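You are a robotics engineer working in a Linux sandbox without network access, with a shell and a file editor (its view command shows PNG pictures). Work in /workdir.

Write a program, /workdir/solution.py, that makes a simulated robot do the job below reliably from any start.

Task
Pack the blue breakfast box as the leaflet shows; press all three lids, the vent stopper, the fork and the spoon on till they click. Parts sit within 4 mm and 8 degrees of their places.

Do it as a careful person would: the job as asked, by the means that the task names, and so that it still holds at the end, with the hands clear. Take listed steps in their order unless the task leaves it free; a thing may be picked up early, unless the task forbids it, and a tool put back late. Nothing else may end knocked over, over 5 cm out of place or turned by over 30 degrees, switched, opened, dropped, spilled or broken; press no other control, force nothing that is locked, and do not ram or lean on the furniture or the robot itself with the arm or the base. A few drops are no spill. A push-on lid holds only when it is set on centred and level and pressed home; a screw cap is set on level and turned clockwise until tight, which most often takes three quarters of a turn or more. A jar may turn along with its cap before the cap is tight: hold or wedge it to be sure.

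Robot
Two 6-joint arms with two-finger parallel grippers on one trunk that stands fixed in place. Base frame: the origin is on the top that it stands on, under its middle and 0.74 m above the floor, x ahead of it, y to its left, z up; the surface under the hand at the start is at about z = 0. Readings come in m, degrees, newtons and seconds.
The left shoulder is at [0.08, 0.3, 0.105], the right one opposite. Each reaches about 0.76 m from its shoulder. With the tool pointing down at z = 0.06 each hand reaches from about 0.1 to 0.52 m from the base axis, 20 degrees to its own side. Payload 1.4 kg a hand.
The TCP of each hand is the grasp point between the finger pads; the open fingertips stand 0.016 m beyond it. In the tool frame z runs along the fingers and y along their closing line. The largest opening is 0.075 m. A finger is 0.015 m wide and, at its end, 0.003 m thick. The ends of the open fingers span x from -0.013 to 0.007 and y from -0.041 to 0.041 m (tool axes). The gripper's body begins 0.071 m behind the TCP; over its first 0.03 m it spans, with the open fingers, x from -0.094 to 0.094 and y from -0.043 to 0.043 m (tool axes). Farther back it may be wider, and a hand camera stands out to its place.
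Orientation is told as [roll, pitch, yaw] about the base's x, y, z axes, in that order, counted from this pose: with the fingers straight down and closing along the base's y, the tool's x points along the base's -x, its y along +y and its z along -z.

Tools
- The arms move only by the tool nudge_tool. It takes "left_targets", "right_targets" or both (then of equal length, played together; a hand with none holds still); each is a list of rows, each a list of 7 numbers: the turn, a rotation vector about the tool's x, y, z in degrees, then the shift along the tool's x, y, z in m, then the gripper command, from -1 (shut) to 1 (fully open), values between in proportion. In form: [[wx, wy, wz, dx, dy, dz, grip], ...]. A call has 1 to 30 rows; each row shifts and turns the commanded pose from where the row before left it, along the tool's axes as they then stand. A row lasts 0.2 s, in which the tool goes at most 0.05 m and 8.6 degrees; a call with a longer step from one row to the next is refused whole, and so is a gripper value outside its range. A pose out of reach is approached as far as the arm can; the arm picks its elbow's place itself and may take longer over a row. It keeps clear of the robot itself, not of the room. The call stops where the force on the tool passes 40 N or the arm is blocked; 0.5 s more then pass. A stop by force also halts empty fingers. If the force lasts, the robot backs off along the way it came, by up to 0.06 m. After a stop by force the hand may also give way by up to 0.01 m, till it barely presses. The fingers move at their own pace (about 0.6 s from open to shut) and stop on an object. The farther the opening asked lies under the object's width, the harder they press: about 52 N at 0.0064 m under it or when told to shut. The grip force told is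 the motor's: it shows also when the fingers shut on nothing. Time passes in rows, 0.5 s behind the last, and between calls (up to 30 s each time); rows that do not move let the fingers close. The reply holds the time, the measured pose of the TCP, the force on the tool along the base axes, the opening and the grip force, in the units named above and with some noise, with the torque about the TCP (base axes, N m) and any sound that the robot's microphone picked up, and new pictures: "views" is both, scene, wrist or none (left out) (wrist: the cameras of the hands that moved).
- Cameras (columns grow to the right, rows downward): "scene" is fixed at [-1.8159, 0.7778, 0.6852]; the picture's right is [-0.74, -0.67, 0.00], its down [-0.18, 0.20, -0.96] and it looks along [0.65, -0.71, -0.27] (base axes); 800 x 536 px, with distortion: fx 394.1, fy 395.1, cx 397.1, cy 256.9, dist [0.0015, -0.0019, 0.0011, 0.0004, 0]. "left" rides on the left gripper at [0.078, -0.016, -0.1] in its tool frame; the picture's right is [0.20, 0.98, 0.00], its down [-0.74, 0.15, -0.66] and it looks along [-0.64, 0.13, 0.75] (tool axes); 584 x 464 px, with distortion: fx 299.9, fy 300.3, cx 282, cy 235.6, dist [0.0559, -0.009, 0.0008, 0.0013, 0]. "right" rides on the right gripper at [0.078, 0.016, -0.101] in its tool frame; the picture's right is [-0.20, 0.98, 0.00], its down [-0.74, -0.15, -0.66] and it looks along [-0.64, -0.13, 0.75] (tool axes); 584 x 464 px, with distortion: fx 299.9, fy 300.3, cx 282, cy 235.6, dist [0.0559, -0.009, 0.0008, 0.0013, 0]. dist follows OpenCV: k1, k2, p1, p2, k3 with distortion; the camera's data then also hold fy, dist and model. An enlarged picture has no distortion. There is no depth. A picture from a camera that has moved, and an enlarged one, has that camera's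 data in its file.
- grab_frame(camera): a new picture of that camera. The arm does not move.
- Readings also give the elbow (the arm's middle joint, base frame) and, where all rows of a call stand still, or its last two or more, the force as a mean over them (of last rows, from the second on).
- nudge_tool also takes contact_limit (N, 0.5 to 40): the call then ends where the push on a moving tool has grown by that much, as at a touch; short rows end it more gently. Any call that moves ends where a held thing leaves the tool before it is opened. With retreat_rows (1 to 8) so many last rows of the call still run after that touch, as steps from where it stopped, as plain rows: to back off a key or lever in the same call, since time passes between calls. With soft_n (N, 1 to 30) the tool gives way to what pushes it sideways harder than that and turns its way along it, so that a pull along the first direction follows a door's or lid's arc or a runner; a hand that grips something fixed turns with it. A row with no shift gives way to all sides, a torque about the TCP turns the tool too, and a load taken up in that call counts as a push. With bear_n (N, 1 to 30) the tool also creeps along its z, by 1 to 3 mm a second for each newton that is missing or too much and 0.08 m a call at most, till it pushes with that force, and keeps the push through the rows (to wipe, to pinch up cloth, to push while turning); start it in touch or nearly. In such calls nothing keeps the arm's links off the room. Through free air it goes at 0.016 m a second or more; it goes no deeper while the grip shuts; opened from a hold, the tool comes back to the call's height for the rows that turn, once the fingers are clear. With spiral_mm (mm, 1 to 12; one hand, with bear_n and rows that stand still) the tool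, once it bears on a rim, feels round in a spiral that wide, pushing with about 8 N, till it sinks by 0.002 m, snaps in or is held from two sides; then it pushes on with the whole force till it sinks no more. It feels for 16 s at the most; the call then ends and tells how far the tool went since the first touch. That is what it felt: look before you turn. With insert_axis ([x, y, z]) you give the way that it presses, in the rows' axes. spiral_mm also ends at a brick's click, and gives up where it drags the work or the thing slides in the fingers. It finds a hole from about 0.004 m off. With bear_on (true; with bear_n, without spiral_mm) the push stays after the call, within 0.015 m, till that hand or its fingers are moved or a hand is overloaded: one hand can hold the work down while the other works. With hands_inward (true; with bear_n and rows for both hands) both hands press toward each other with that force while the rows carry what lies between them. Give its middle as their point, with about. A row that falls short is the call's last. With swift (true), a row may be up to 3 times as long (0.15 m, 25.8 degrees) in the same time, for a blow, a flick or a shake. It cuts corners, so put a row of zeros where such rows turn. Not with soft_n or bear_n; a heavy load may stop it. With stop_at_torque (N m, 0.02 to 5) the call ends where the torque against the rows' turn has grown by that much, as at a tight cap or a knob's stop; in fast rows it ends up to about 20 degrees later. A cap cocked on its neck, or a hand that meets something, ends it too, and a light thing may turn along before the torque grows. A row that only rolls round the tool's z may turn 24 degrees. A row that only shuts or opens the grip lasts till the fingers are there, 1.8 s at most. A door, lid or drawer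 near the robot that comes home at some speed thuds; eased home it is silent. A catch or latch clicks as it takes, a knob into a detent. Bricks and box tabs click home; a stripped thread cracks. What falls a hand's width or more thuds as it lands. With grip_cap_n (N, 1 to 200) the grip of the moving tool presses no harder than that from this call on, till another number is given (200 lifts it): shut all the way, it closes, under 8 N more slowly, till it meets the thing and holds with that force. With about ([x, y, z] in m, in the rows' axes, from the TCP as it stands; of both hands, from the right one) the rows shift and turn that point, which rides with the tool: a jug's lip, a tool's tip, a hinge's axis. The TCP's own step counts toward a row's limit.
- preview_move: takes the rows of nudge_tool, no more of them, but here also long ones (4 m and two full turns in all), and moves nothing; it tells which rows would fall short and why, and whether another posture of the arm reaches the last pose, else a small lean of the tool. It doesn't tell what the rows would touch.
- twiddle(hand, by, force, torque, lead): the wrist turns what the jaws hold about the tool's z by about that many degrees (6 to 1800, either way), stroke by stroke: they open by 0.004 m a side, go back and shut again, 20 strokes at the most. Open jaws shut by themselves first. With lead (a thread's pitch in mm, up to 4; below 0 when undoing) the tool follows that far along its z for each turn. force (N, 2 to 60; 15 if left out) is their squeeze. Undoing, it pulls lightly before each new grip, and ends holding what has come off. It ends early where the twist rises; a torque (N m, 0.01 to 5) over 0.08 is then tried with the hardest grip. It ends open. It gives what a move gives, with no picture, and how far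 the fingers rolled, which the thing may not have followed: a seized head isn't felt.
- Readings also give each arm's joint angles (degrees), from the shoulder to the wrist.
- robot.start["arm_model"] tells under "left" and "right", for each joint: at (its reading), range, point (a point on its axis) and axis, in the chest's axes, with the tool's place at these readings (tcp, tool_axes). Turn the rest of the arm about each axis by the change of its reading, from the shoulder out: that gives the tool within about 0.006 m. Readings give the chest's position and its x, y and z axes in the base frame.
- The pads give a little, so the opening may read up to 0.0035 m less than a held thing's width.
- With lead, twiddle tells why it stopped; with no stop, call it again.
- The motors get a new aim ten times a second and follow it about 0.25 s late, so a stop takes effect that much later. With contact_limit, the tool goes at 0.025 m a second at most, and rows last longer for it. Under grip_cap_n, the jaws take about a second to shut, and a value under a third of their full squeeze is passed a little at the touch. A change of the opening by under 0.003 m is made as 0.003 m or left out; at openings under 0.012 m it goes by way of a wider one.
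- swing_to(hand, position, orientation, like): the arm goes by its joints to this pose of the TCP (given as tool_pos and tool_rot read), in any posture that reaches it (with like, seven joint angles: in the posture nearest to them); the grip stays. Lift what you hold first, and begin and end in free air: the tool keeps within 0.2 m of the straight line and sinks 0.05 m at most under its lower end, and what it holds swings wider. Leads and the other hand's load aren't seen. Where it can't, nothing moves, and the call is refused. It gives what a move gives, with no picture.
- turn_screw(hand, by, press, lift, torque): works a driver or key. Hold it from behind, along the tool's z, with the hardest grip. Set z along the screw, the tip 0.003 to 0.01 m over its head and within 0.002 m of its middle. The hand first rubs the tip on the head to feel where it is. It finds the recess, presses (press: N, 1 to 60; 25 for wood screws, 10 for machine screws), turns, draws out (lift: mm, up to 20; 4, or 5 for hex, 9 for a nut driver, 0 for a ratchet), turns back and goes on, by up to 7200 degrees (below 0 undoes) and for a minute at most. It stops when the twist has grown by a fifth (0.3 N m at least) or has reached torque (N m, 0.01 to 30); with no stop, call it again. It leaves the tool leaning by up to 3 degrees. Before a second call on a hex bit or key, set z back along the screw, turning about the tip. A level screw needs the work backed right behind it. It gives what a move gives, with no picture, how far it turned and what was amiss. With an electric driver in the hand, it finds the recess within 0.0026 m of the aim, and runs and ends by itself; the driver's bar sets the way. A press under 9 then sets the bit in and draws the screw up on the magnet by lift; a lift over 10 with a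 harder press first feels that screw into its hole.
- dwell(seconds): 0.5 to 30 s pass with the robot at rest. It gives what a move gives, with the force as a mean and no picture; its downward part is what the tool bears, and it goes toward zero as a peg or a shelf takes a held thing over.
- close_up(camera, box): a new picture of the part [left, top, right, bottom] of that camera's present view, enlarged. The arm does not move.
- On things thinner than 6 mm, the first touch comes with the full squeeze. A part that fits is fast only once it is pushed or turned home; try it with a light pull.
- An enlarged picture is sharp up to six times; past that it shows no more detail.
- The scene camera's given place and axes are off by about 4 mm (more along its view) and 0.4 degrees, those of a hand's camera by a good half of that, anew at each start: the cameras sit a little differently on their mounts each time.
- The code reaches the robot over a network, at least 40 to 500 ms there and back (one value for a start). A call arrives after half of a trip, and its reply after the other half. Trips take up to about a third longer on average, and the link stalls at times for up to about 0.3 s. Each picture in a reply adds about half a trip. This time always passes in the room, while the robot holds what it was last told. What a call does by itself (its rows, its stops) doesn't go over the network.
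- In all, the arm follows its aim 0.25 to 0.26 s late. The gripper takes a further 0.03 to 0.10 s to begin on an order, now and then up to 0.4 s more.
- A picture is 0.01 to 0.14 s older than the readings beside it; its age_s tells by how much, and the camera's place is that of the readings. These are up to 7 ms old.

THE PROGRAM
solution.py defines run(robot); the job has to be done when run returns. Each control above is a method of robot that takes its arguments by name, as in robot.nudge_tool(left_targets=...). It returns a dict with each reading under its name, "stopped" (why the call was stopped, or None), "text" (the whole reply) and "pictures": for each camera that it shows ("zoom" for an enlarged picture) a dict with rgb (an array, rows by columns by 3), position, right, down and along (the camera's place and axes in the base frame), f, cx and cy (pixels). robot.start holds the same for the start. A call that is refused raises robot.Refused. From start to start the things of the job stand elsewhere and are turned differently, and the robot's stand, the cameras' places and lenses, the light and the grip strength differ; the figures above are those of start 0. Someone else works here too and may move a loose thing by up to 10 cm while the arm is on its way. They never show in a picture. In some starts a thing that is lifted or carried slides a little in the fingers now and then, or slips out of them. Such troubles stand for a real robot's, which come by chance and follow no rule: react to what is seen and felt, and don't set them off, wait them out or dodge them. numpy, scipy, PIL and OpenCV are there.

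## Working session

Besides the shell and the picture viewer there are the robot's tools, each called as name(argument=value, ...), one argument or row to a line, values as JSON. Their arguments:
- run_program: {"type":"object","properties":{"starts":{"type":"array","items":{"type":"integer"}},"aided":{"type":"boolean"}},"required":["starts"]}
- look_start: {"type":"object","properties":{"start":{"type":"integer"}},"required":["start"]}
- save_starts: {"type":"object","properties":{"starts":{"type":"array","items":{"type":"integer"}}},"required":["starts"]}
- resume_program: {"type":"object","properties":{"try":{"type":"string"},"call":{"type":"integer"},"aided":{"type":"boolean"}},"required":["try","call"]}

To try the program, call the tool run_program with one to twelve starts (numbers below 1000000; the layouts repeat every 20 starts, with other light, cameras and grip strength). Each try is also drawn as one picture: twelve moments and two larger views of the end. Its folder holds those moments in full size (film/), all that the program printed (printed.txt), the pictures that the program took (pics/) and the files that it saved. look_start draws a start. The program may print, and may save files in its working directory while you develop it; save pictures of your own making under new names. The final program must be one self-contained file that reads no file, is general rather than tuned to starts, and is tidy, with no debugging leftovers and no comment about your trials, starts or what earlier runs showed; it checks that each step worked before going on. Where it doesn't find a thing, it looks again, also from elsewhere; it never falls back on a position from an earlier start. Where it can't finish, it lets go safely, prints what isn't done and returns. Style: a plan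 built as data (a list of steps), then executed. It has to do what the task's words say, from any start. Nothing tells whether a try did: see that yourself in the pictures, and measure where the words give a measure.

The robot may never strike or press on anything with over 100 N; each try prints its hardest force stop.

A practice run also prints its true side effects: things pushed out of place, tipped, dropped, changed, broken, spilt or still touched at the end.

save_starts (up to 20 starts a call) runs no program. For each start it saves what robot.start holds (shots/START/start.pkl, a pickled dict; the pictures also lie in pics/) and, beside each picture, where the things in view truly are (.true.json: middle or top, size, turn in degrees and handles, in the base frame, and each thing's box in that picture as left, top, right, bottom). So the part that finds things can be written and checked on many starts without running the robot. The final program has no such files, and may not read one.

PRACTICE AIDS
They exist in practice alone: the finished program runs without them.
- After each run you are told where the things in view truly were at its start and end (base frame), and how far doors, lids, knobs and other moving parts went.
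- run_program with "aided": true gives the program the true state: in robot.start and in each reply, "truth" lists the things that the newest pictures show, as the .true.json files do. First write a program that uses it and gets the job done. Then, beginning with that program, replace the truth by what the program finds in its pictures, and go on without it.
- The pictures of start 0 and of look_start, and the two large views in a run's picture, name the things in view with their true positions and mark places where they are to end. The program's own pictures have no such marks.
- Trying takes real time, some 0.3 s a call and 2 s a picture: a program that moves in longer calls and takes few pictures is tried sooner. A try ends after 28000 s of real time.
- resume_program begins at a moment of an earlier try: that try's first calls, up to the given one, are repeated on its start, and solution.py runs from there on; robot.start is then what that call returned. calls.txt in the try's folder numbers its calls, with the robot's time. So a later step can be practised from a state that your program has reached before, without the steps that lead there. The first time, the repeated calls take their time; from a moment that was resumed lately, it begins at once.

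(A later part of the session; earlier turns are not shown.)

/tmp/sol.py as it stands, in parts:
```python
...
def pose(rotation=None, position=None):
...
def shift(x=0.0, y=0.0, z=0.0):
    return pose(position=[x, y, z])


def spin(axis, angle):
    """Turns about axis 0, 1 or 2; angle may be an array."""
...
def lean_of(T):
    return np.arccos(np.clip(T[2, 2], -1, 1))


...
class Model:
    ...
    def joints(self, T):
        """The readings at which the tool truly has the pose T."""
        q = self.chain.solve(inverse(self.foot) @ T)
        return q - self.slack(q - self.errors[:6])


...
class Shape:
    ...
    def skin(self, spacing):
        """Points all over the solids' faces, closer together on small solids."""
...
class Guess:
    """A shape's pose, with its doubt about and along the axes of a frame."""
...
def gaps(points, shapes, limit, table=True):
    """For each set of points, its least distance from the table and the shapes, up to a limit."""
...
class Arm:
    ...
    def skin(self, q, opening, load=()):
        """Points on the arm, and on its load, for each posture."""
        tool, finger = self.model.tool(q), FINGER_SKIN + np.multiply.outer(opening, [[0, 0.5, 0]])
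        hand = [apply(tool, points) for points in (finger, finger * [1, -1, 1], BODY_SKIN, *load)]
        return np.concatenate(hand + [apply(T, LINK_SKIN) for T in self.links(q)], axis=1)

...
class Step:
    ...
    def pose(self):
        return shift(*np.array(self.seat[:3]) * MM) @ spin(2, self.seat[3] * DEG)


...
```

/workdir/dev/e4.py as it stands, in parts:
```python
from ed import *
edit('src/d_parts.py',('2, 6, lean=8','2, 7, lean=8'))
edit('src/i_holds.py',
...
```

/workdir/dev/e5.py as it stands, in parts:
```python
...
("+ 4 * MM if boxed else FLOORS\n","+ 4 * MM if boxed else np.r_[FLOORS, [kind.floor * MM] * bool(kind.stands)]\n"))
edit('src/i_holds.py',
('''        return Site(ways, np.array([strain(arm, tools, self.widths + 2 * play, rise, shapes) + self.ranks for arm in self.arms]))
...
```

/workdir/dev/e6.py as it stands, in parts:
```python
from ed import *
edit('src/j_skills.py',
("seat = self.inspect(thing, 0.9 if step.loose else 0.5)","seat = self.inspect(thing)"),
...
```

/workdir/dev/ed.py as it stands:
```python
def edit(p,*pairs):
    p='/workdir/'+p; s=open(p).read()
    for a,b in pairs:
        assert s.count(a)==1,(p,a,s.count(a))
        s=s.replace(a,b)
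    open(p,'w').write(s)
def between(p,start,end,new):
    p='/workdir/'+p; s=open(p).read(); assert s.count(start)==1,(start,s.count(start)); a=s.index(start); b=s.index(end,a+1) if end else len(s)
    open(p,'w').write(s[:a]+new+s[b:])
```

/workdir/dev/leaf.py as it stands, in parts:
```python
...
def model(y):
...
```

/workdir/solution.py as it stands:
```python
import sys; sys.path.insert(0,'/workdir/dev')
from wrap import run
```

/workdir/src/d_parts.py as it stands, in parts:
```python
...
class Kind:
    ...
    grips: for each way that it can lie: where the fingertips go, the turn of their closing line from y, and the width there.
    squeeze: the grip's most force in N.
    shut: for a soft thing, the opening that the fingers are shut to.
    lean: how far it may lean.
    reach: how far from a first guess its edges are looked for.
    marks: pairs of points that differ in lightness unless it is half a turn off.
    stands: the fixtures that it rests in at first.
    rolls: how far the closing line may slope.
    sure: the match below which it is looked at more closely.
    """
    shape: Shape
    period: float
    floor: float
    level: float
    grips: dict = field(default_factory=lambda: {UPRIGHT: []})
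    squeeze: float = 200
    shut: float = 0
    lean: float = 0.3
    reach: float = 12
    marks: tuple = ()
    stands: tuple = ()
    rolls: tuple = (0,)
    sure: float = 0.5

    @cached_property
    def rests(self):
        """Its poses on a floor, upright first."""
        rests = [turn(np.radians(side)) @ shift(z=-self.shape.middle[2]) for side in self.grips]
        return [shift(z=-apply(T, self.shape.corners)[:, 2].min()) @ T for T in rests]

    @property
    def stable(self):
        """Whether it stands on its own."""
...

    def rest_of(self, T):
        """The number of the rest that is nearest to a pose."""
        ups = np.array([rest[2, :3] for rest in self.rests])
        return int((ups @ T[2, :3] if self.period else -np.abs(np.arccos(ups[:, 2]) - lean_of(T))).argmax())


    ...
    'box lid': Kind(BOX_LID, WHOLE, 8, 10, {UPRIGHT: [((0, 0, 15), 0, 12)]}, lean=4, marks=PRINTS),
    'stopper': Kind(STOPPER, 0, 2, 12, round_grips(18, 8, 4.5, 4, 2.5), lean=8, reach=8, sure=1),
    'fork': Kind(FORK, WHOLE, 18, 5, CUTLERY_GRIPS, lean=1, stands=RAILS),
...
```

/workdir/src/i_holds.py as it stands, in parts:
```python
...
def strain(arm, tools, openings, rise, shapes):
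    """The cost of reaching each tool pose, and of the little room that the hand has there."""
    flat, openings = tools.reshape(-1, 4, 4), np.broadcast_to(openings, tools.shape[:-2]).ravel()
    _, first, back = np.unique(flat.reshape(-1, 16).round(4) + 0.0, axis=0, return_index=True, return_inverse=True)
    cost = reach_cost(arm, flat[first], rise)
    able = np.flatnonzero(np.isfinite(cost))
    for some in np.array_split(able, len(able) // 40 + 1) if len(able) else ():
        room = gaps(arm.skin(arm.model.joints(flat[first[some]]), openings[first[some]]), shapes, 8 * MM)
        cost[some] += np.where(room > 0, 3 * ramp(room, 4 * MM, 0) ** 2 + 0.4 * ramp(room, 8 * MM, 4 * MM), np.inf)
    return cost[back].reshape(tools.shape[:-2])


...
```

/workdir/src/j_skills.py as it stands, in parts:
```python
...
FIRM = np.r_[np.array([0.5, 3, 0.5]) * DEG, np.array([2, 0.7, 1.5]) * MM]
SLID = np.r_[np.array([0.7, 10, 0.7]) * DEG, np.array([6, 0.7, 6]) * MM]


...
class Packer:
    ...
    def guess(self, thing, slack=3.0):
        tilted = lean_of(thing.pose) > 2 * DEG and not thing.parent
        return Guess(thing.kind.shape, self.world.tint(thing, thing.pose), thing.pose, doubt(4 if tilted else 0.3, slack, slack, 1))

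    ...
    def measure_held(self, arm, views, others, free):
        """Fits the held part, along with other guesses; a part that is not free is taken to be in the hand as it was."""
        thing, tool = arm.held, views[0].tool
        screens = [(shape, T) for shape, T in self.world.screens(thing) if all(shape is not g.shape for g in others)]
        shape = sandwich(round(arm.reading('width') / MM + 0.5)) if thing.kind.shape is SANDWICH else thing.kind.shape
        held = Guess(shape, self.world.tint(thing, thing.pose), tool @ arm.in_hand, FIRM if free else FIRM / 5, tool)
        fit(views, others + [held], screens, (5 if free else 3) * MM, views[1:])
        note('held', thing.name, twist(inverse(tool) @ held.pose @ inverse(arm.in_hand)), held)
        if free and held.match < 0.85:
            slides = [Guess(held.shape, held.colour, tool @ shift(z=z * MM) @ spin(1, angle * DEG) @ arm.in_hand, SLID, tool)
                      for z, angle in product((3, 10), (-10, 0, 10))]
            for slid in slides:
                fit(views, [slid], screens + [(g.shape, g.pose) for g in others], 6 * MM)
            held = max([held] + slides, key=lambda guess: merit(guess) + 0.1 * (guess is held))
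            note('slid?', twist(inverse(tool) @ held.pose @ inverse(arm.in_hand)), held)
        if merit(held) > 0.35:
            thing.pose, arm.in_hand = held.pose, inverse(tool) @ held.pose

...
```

```bash
cd /workdir; ./py - <<'EOF'
from ed import edit
edit('src/d_parts.py',
('''    def rest_of(self, T):
        """The number of the rest that is nearest to a pose."""
        ups = np.array([rest[2, :3] for rest in self.rests])
        return int((ups @ T[2, :3] if self.period else -np.abs(np.arccos(ups[:, 2]) - lean_of(T))).argmax())
''','''    def tilts(self, T):
        """How far a pose is tilted from each of the rests."""
        ups = np.array([rest[2, :3] for rest in self.rests])
        return np.arccos((ups @ T[2, :3]).clip(-1, 1)) if self.period else np.abs(np.arccos(ups[:, 2]) - lean_of(T))

    def rest_of(self, T):
        """The number of the rest that is nearest to a pose."""
        return int(self.tilts(T).argmin())
'''),
("    sure: the match below which it is looked at more closely.\n","    sure: the match below which it is looked at more closely.\n    sway: how far it may swing in the fingers when it slides.\n"),
("    sure: float = 0.5\n","    sure: float = 0.5\n    sway: float = 10\n"),
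("lean=8, reach=8, sure=1),","lean=8, reach=8, sure=1, sway=1),"))
edit('src/j_skills.py',
("SLID = np.r_[np.array([0.7, 10, 0.7]) * DEG, np.array([6, 0.7, 6]) * MM]\n",""),
("tilted = lean_of(thing.pose) > 2 * DEG and not thing.parent","tilted = thing.kind.tilts(thing.pose).min() > 2 * DEG and not thing.parent"),
('''            slides = [Guess(held.shape, held.colour, tool @ shift(z=z * MM) @ spin(1, angle * DEG) @ arm.in_hand, SLID, tool)
                      for z, angle in product((3, 10), (-10, 0, 10))]
''','''            sway = thing.kind.sway * DEG
            unsure = np.r_[0.7 * DEG, sway, 0.7 * DEG, 6 * MM, 0.7 * MM, 6 * MM]
            slides = [Guess(held.shape, held.colour, tool @ shift(z=z * MM) @ spin(1, angle) @ arm.in_hand, unsure, tool)
                      for z, angle in product((3, 10), (-sway, 0, sway))]
'''))
edit('src/i_holds.py',
('''        room = gaps(arm.skin(arm.model.joints(flat[first[some]]), openings[first[some]]), shapes, 8 * MM)
''','''        skin = arm.skin(arm.model.joints(flat[first[some]]), openings[first[some]])
        on_the_way = np.hstack([skin[:, 2 * len(FINGER_SKIN):] + z * MM * UP for z in (15, 35)])
        room = np.minimum(gaps(skin, shapes, 8 * MM), gaps(on_the_way, shapes, 12 * MM) - 4 * MM)
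'''))
EOF
ls runs/075_start135/state* runs/075_start138/state* runs/065_start115/state* runs/065_start118/state* | tr '\n' ' '; grep -h "STEP stopper" runs/075_start13[58]/log.txt runs/065_start11[58]/log.txt; W=110 ./nl 065_start115 065_start118 075_start138 | grep -i "==\|stopper"
```

```text
runs/065_start115/state_104.pkl runs/065_start115/state_139.pkl runs/065_start115/state_168.pkl runs/065_start115/state_219.pkl runs/065_start115/state_252.pkl runs/065_start115/state_281.pkl runs/065_start115/state_315.pkl runs/065_start115/state_317.pkl runs/065_start115/state_319.pkl runs/065_start115/state_321.pkl runs/065_start115/state_34.pkl runs/065_start115/state_361.pkl runs/065_start115/state_474.pkl runs/065_start115/state_519.pkl runs/065_start115/state_70.pkl runs/065_start118/state_110.pkl runs/065_start118/state_157.pkl runs/065_start118/state_188.pkl runs/065_start118/state_223.pkl runs/065_start118/state_275.pkl runs/065_start118/state_312.pkl runs/065_start118/state_34.pkl runs/065_start118/state_351.pkl runs/065_start118/state_353.pkl runs/065_start118/state_355.pkl runs/065_start118/state_357.pkl runs/065_start118/state_396.pkl runs/065_start118/state_482.pkl runs/065_start118/state_518.pkl runs/065_start118/state_71.pkl runs/075_start135/state_105.pkl runs/075_start135/state_154.pkl runs/075_start135/state_183.pkl runs/075_start135/state_244.pkl runs/075_start135/state_298.pkl runs/075_start135/state_34.pkl runs/075_start135/state_343.pkl runs/075_start135/state_377.pkl runs/075_start135/state_380.pkl runs/075_start135/state_382.pkl runs/075_start135/state_384.pkl runs/075_start135/state_426.pkl runs/075_start135/state_603.pkl runs/075_start135/state_656.pkl runs/075_start135/state_71.pkl runs/075_start138/state_111.pkl runs/075_start138/state_142.pkl runs/075_start138/state_184.pkl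 runs/075_start138/state_254.pkl runs/075_start138/state_325.pkl runs/075_start138/state_34.pkl runs/075_start138/state_363.pkl runs/075_start138/state_404.pkl runs/075_start138/state_406.pkl runs/075_start138/state_408.pkl runs/075_start138/state_410.pkl runs/075_start138/state_446.pkl runs/075_start138/state_517.pkl runs/075_start138/state_551.pkl runs/075_start138/state_70.pkl #426/123 STEP stopper
#446/124 STEP stopper
#361/111 STEP stopper
#396/116 STEP stopper
== 065_start115
#361/111 STEP stopper
#369/114 orient stopper 11.9 m0.46 s283 90 m0.89 s341 180 m0.33 s371
#371/114 carry stopper ('left', 16.2, 'relay', 0, 0)
#379/116 setback the fingers did not get round the stopper
#379/116 carry stopper ('right', 15.8, 'relay', 6, 10)
#401/121 orient stopper 10.4 m0.65 s280 90 m0.90 s310 180 m0.45 s375
#401/121 carry stopper ('right', 11.5, 'relay', 40, 50)
#411/123 setback the fingers did not get round the stopper
#411/123 carry stopper ('right', 14, 'relay', 3, 0)
#431/128 orient stopper 6.48 m0.57 s279 90 m0.90 s331 180 m0.41 s362
#431/128 carry stopper ('right', 13.5, '', 40, 50)
== 065_start118
#396/116 STEP stopper
#403/119 orient stopper 34.1 m0.56 s302 90 m0.90 s299 180 m0.37 s381
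#404/119 carry stopper ('right', 12.5, 'relay', 0, 0)
#424/124 orient stopper 0.000283 m0.55 s283 90 m0.91 s315 180 m0.45 s383
#426/124 carry stopper ('right', 10.2, 'relay', 40, 50)
#448/129 orient stopper 0.00163 m0.99 s274 90 m0.53 s309 180 m0.72 s374
#448/129 carry stopper ('right', 1.3, '', 0, 1)
== 075_start138
#446/124 STEP stopper
#455/127 orient stopper 17 m0.53 s302 90 m0.89 s299 180 m0.41 s382
#456/127 carry stopper ('right', 13.3, 'relay', 0, 0)
#477/132 orient stopper 0.00054 m0.53 s276 90 m0.92 s323 180 m0.43 s377
#477/132 carry stopper ('right', 12.5, '', 45, 44)
```

```bash
cd /workdir; printf "075_start135 426 1\n065_start115 361 1\n075_start138 446 1\n075_start146 34 2\n" > dev/resume.txt; ./lg 065_start115 371 379 200
```

```text
#371/114 allows left [172.8 20.2 20.5] None
#371/114 carry stopper ('left', 16.2, 'relay', 0, 0)
 .372 l n29 [249.8 -88.9 79.8] F [-3 6 -2] w74.9 g0 
#373/115 sight stopper [-2.8 0 -0.8 -0.5 -1.4 0] m0.98 s92
 .374 l n5 grip=200 [255.2 -87.1 45.7] F [2 -5 1] w31 g0 
#375/116 sight stopper [-1.1 0 -0.2 0.4 -1.5 0] m0.89 s93
 .376 l n1 cont=15 [254.8 -90.3 41 ] F [1 -3 1] w31 g0 
 .377 l n4 cont=15 [254.2 -89.9 26.7] F [0 -0 1] w31 g0 
 .378 l n2 [253.5 -89.3 27.7] F [-2 2 -0] w31 g0 
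#378/116 down 4.12 [0.1 -0.7 -0.2 0.2 -0.8 -4.1]
 .379 l n6 [254.4 -89.4 89.1] F [-2 4 -1] w31 g0 
#379/116 setback the fingers did not get round the stopper
#379/116 carry stopper ('right', 15.8, 'relay', 6, 10)
```

resume_program(
  try="075_start135",
  call=426,
  aided=true,
)

```text
start 135: the program ran to its end; ended at 1195 s after 127 calls; force stops 0; side effects: none; picture: runs/076_start135/film.png
truly, at the start (base frame, m): blue breakfast box middle [0.327, 0.06, 0.028], turned -98.0 degrees; long divider middle [0.404, 0.228, 0.033], turned -90.0 degrees; green dip pot middle [0.453, 0.504, 0.023], turned 83.0 degrees; red dip pot middle [0.234, 0.395, 0.028], turned -90.0 degrees; toasted sandwich middle [0.474, 0.351, 0.026], turned -153.0 degrees; toasted sandwich middle [0.166, 0.138, 0.016], turned -100.0 degrees; green pot lid middle [0.314, 0.31, 0.015], turned -90.0 degrees; red pot lid middle [0.191, 0.28, 0.014], turned 141.0 degrees; box lid middle [0.404, -0.225, 0.026], turned -90.0 degrees; orange fork middle [0.234, -0.209, 0.023], turned -90.0 degrees; orange spoon middle [0.294, -0.208, 0.023], turned -90.0 degrees; grey packing board middle [0.344, 0.335, 0.013], turned -90.0 degrees; black packing board middle [0.344, -0.255, 0.009], turned -90.0 degrees; napkin middle [0.326, -0.52, 0.024], its own corners [[0.333, -0.535, 0.001], [0.389, -0.601, 0.005], [0.402, -0.529, 0.031], [0.207, -0.433, 0.003]], 23% lying open; leaflet middle [0.609, 0.019, 0.133], turned -91.0 degrees
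truly, at the end (base frame, m): blue breakfast box middle [0.322, 0.066, 0.028], turned -97.0 degrees; long divider middle [0.32, 0.044, 0.027], turned -98.0 degrees; green dip pot middle [0.345, 0.004, 0.022], turned -5.0 degrees; toasted sandwich middle [0.3, 0.107, 0.02], turned 82.0 degrees; green pot lid middle [0.345, 0.004, 0.037], turned -24.0 degrees; box lid middle [0.322, 0.066, 0.064], turned -97.0 degrees; orange vent stopper middle [0.313, -0.007, 0.063], turned 31.0 degrees; orange fork middle [0.234, -0.209, 0.023], turned -90.0 degrees; orange spoon middle [0.294, -0.208, 0.023], turned -90.0 degrees; napkin middle [0.326, -0.52, 0.024], its own corners [[0.333, -0.535, 0.001], [0.389, -0.601, 0.005], [0.402, -0.529, 0.031], [0.207, -0.433, 0.003]], 23% lying open; grey packing board middle [0.344, 0.335, 0.013], turned -90.0 degrees; black packing board middle [0.344, -0.255, 0.009], turned -90.0 degrees
```

resume_program(
  try="065_start115",
  call=361,
  aided=true,
)

```text
start 115: the program ran to its end; ended at 928 s after 81 calls; force stops 0; side effects: none; picture: runs/077_start115/film.png
truly, at the start (base frame, m): blue breakfast box middle [0.327, 0.06, 0.028], turned -98.0 degrees; long divider middle [0.404, 0.228, 0.033], turned -90.0 degrees; green dip pot middle [0.453, 0.504, 0.023], turned 83.0 degrees; red dip pot middle [0.234, 0.395, 0.028], turned -90.0 degrees; toasted sandwich middle [0.474, 0.351, 0.026], turned -153.0 degrees; toasted sandwich middle [0.166, 0.138, 0.016], turned -100.0 degrees; green pot lid middle [0.314, 0.31, 0.015], turned -90.0 degrees; red pot lid middle [0.191, 0.28, 0.014], turned 141.0 degrees; box lid middle [0.404, -0.225, 0.026], turned -90.0 degrees; orange fork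 middle [0.234, -0.209, 0.023], turned -90.0 degrees; orange spoon middle [0.294, -0.208, 0.023], turned -90.0 degrees; grey packing board middle [0.344, 0.335, 0.013], turned -90.0 degrees; black packing board middle [0.344, -0.255, 0.009], turned -90.0 degrees; napkin middle [0.326, -0.52, 0.024], its own corners [[0.333, -0.535, 0.001], [0.389, -0.601, 0.005], [0.402, -0.529, 0.031], [0.207, -0.433, 0.003]], 23% lying open; leaflet middle [0.609, 0.019, 0.133], turned -91.0 degrees
truly, at the end (base frame, m): blue breakfast box middle [0.329, 0.061, 0.028], turned -98.0 degrees; long divider middle [0.325, 0.04, 0.027], turned -98.0 degrees; green dip pot middle [0.35, 0.0, 0.022], turned -3.0 degrees; toasted sandwich middle [0.307, 0.1, 0.02], turned 83.0 degrees; green pot lid middle [0.35, 0.0, 0.037], turned -113.0 degrees; box lid middle [0.329, 0.061, 0.064], turned -98.0 degrees; orange vent stopper middle [0.319, -0.013, 0.063], turned 179.0 degrees; orange fork middle [0.234, -0.209, 0.023], turned -90.0 degrees; orange spoon middle [0.294, -0.208, 0.023], turned -90.0 degrees; napkin middle [0.326, -0.52, 0.024], its own corners [[0.333, -0.535, 0.001], [0.389, -0.601, 0.005], [0.402, -0.529, 0.031], [0.207, -0.433, 0.003]], 23% lying open; grey packing board middle [0.344, 0.335, 0.013], turned -90.0 degrees; black packing board middle [0.344, -0.255, 0.009], turned -90.0 degrees
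```

```bash
cd /workdir; for r in 076_start135 077_start115; do ./lg $r 0 999 130 | grep '^#' | grep -v "allows\|sight\|watcher\|press [1-3]"; done; ./lg 076_start135 0 999 130 | grep -E "^ \." | awk -F'F ' '{split($2,a,/[][ ]+/); if (a[2]^2+a[3]^2+a[4]^2>120) print}' | head -20
```

```text
#0/0 STEP stopper
#8/3 orient stopper 11.1 m0.46 s283 90 m0.90 s341 180 m0.35 s376
#8/3 carry stopper ('right', 16.6, 'relay', 10, 10)
#14/5 down -0.113 [-0.3 0.2 -0.2 -0.4 0.1 0.2] [0 0 0]
#28/8 orient stopper 16.5 m0.65 s285 90 m0.90 s300 168 m0.46 s364
#28/8 carry stopper ('right', 11.3, 'relay', 40, 50)
#36/10 down 9.74 [-0.2 1.5 0.1 10.9 -0.7 -3.5] [0 0 0]
#37/10 setback the fingers did not get round the stopper
#37/10 carry stopper ('right', 13.9, 'relay', 40, 50)
#46/12 down 7.75 [0.2 0.2 0 5.9 -1.3 -5.1] [0 0 0]
#47/12 setback the fingers did not get round the stopper
#47/12 carry stopper ('right', 14.3, 'relay', 0, 0)
#54/14 down 0.433 [0 -0.2 0.1 -0.5 -0.1 -0.4] [0 0 0]
#70/17 orient stopper 0.000758 m0.53 s280 90 m0.87 s302 180 m0.47 s378
#70/17 carry stopper ('right', 11.9, 'relay', 40, 50)
#76/19 down 0.373 [-0.2 0.1 -0.4 0.2 0.5 -0.3] [0 0 0]
#91/22 orient stopper 0.00149 m0.99 s282 90 m0.54 s278 180 m0.73 s363
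#91/22 carry stopper ('right', 1.3, '', 0, 0)
#97/24 down 0.914 [-0.2 0.1 -0.3 0.4 0.2 -0.9] [0 0 0]
#106/26 held stopper [0 -0.5 0 -0.7 0.2 1.4] m0.92 s97
#106/26 at est(76.9 0.5 99.3 0) true(76.5 0.3 101 0 t0)
#110/28 held stopper [0 -0.9 0 0.1 0.1 0.3] m0.95 s97
#110/28 at est(74.6 -0.6 74.8 0) true(74.7 -0.9 76 0 t1)
#115/30 held stopper [0 0 0 0 0 0.1] m0.99 s56
#115/30 at est(74.5 -0.2 62.3 0) true(73.6 0 64 0 t1)
#115/30 down 0.306 1.03 1.03
#121/30 pressed True [0 0.2 -0.5 0.3 -0.2 0.9]
#126/31 seated [0 0 0 -0.2 -0.1 -0.2] est(74.6 -0.7 61.1 0) true(73.6 0 63 0 t0)
#0/0 STEP stopper
#8/3 orient stopper 11.7 m0.51 s285 90 m0.90 s341 180 m0.33 s373
#10/3 carry stopper ('left', 16.2, 'relay', 0, 0)
#16/5 down 1.36 [-0.2 0 0.1 0.1 0.7 -1.4] [0 0 0]
#34/8 orient stopper 10.1 m0.46 s288 90 m0.87 s308 180 m0.40 s386
#35/8 carry stopper ('left', 13.5, '', 45, 45)
#48/10 down 0.733 [0.1 0.1 -0.2 -0.4 0.3 -0.7] [0 0 0]
#60/12 held stopper [0 -0.3 0 -0.4 0.2 1.5] m0.32 s98
#60/12 slid? [0 -0.3 0 -0.4 0.2 1.5] m0.32 s98
#60/12 at est(71.5 -0.9 103.3 0) true(72 -2 103 0 t2)
#64/14 held stopper [0 0.4 0 0.2 0.1 0.1] m0.38 s97
#64/14 slid? [0 0.4 0 0.2 0.1 0.1] m0.38 s97
#64/14 at est(73.6 0.2 77.7 0) true(73.8 -0.7 77 0 t2)
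#69/16 held stopper [0 0.1 0 0.2 0 0.2] m0.80 s95
#69/16 at est(73.7 0.6 64.8 0) true(73.7 0.3 64 0 t2)
#69/16 down 0.361 1.7 1.61
#74/16 pressed True [0.9 2.2 -0.1 1 0.2 1.5]
#79/17 seated [0 0 0 -0.2 -0.4 0.2] est(73.2 0.4 63.3 0) true(74.7 0.4 63 0 t0)
 .35 r n4 cont=15 [428.7 -162.2 38.2] F [2 -3 13] w23.1 g0 
 .45 r n2 cont=15 [426.3 -158.2 36.3] F [1 -4 15] w22.8 g0 
 .118 r n2 [310.3 -2.1 84.6] F [1 1 15] w16.5 g52 
 .119 r n2 [310 -2.4 83.8] F [-2 -2 16] w16.5 g52 
 .120 r n2 [310.5 -2.6 82.7] F [-0 1 19] w16.5 g52 {'heard': 'snap'}
```

```bash
cd /workdir; ls; ls dev | head -80; wc -l src/*; cat dev/resume.txt; cat dev/final.py
```

```text
dev
lg
mont.py
nl
pics
py
runs
shots
sm
solution.py
src
src_bak_020
src_bak_040
start0
tab.py
v
__pycache__
base.py
build.py
c.py
cal1.py
cal2.py
cl.py
colstat.py
d1.py
d2.py
dim.py
e1.py
e2.py
e3.py
e4.py
e5.py
e6.py
ed.py
errfit.py
exp1.py
exp2.py
exp3.py
fallback_063.py
final.py
fing.py
k1.py
k2.py
k3.py
kin.py
leaf.py
mot.py
nstep.txt
ov.py
prev.pkl
prevb.pkl
probe.py
rec.py
rect.py
resume.txt
ribs.pkl
rp.py
s7.py
sfm.py
sh.py
sheet.py
slim.py
sp.py
stub.py
surv.py
surveys.txt
sw.py
t1.py
t10.py
t11.py
t12.py
t2.py
t3.py
t4.py
t5.py
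t6.py
t7.py
t7b.py
t8.py
t9.py
view8.py
wrap.py
x.py
   114 src/a_geom.py
   116 src/b_chain.py
   113 src/c_shape.py
   165 src/d_parts.py
    33 src/d_tint.py
   159 src/e_view.py
    84 src/f_calib.py
   287 src/g_world.py
   281 src/h_arm.py
   194 src/i_holds.py
   458 src/j_skills.py
    68 src/k_plan.py
  2072 total
075_start135 426 1
065_start115 361 1
075_start138 446 1
075_start146 34 2
"""Writes the standalone program (no notes)."""
import re,sys,ast,build
s=build.source()
s=s.replace("def note(*words):\n    pass\n\n\n","")
s=''.join(l for l in s.splitlines(True) if not re.match(r'\s*note\(',l) and '# dev' not in l)
assert 'note' not in s
ast.parse(s)
open(sys.argv[1] if len(sys.argv)>1 else '/workdir/solution.py','w').write(s)
print(len(s.splitlines()),'lines')
```

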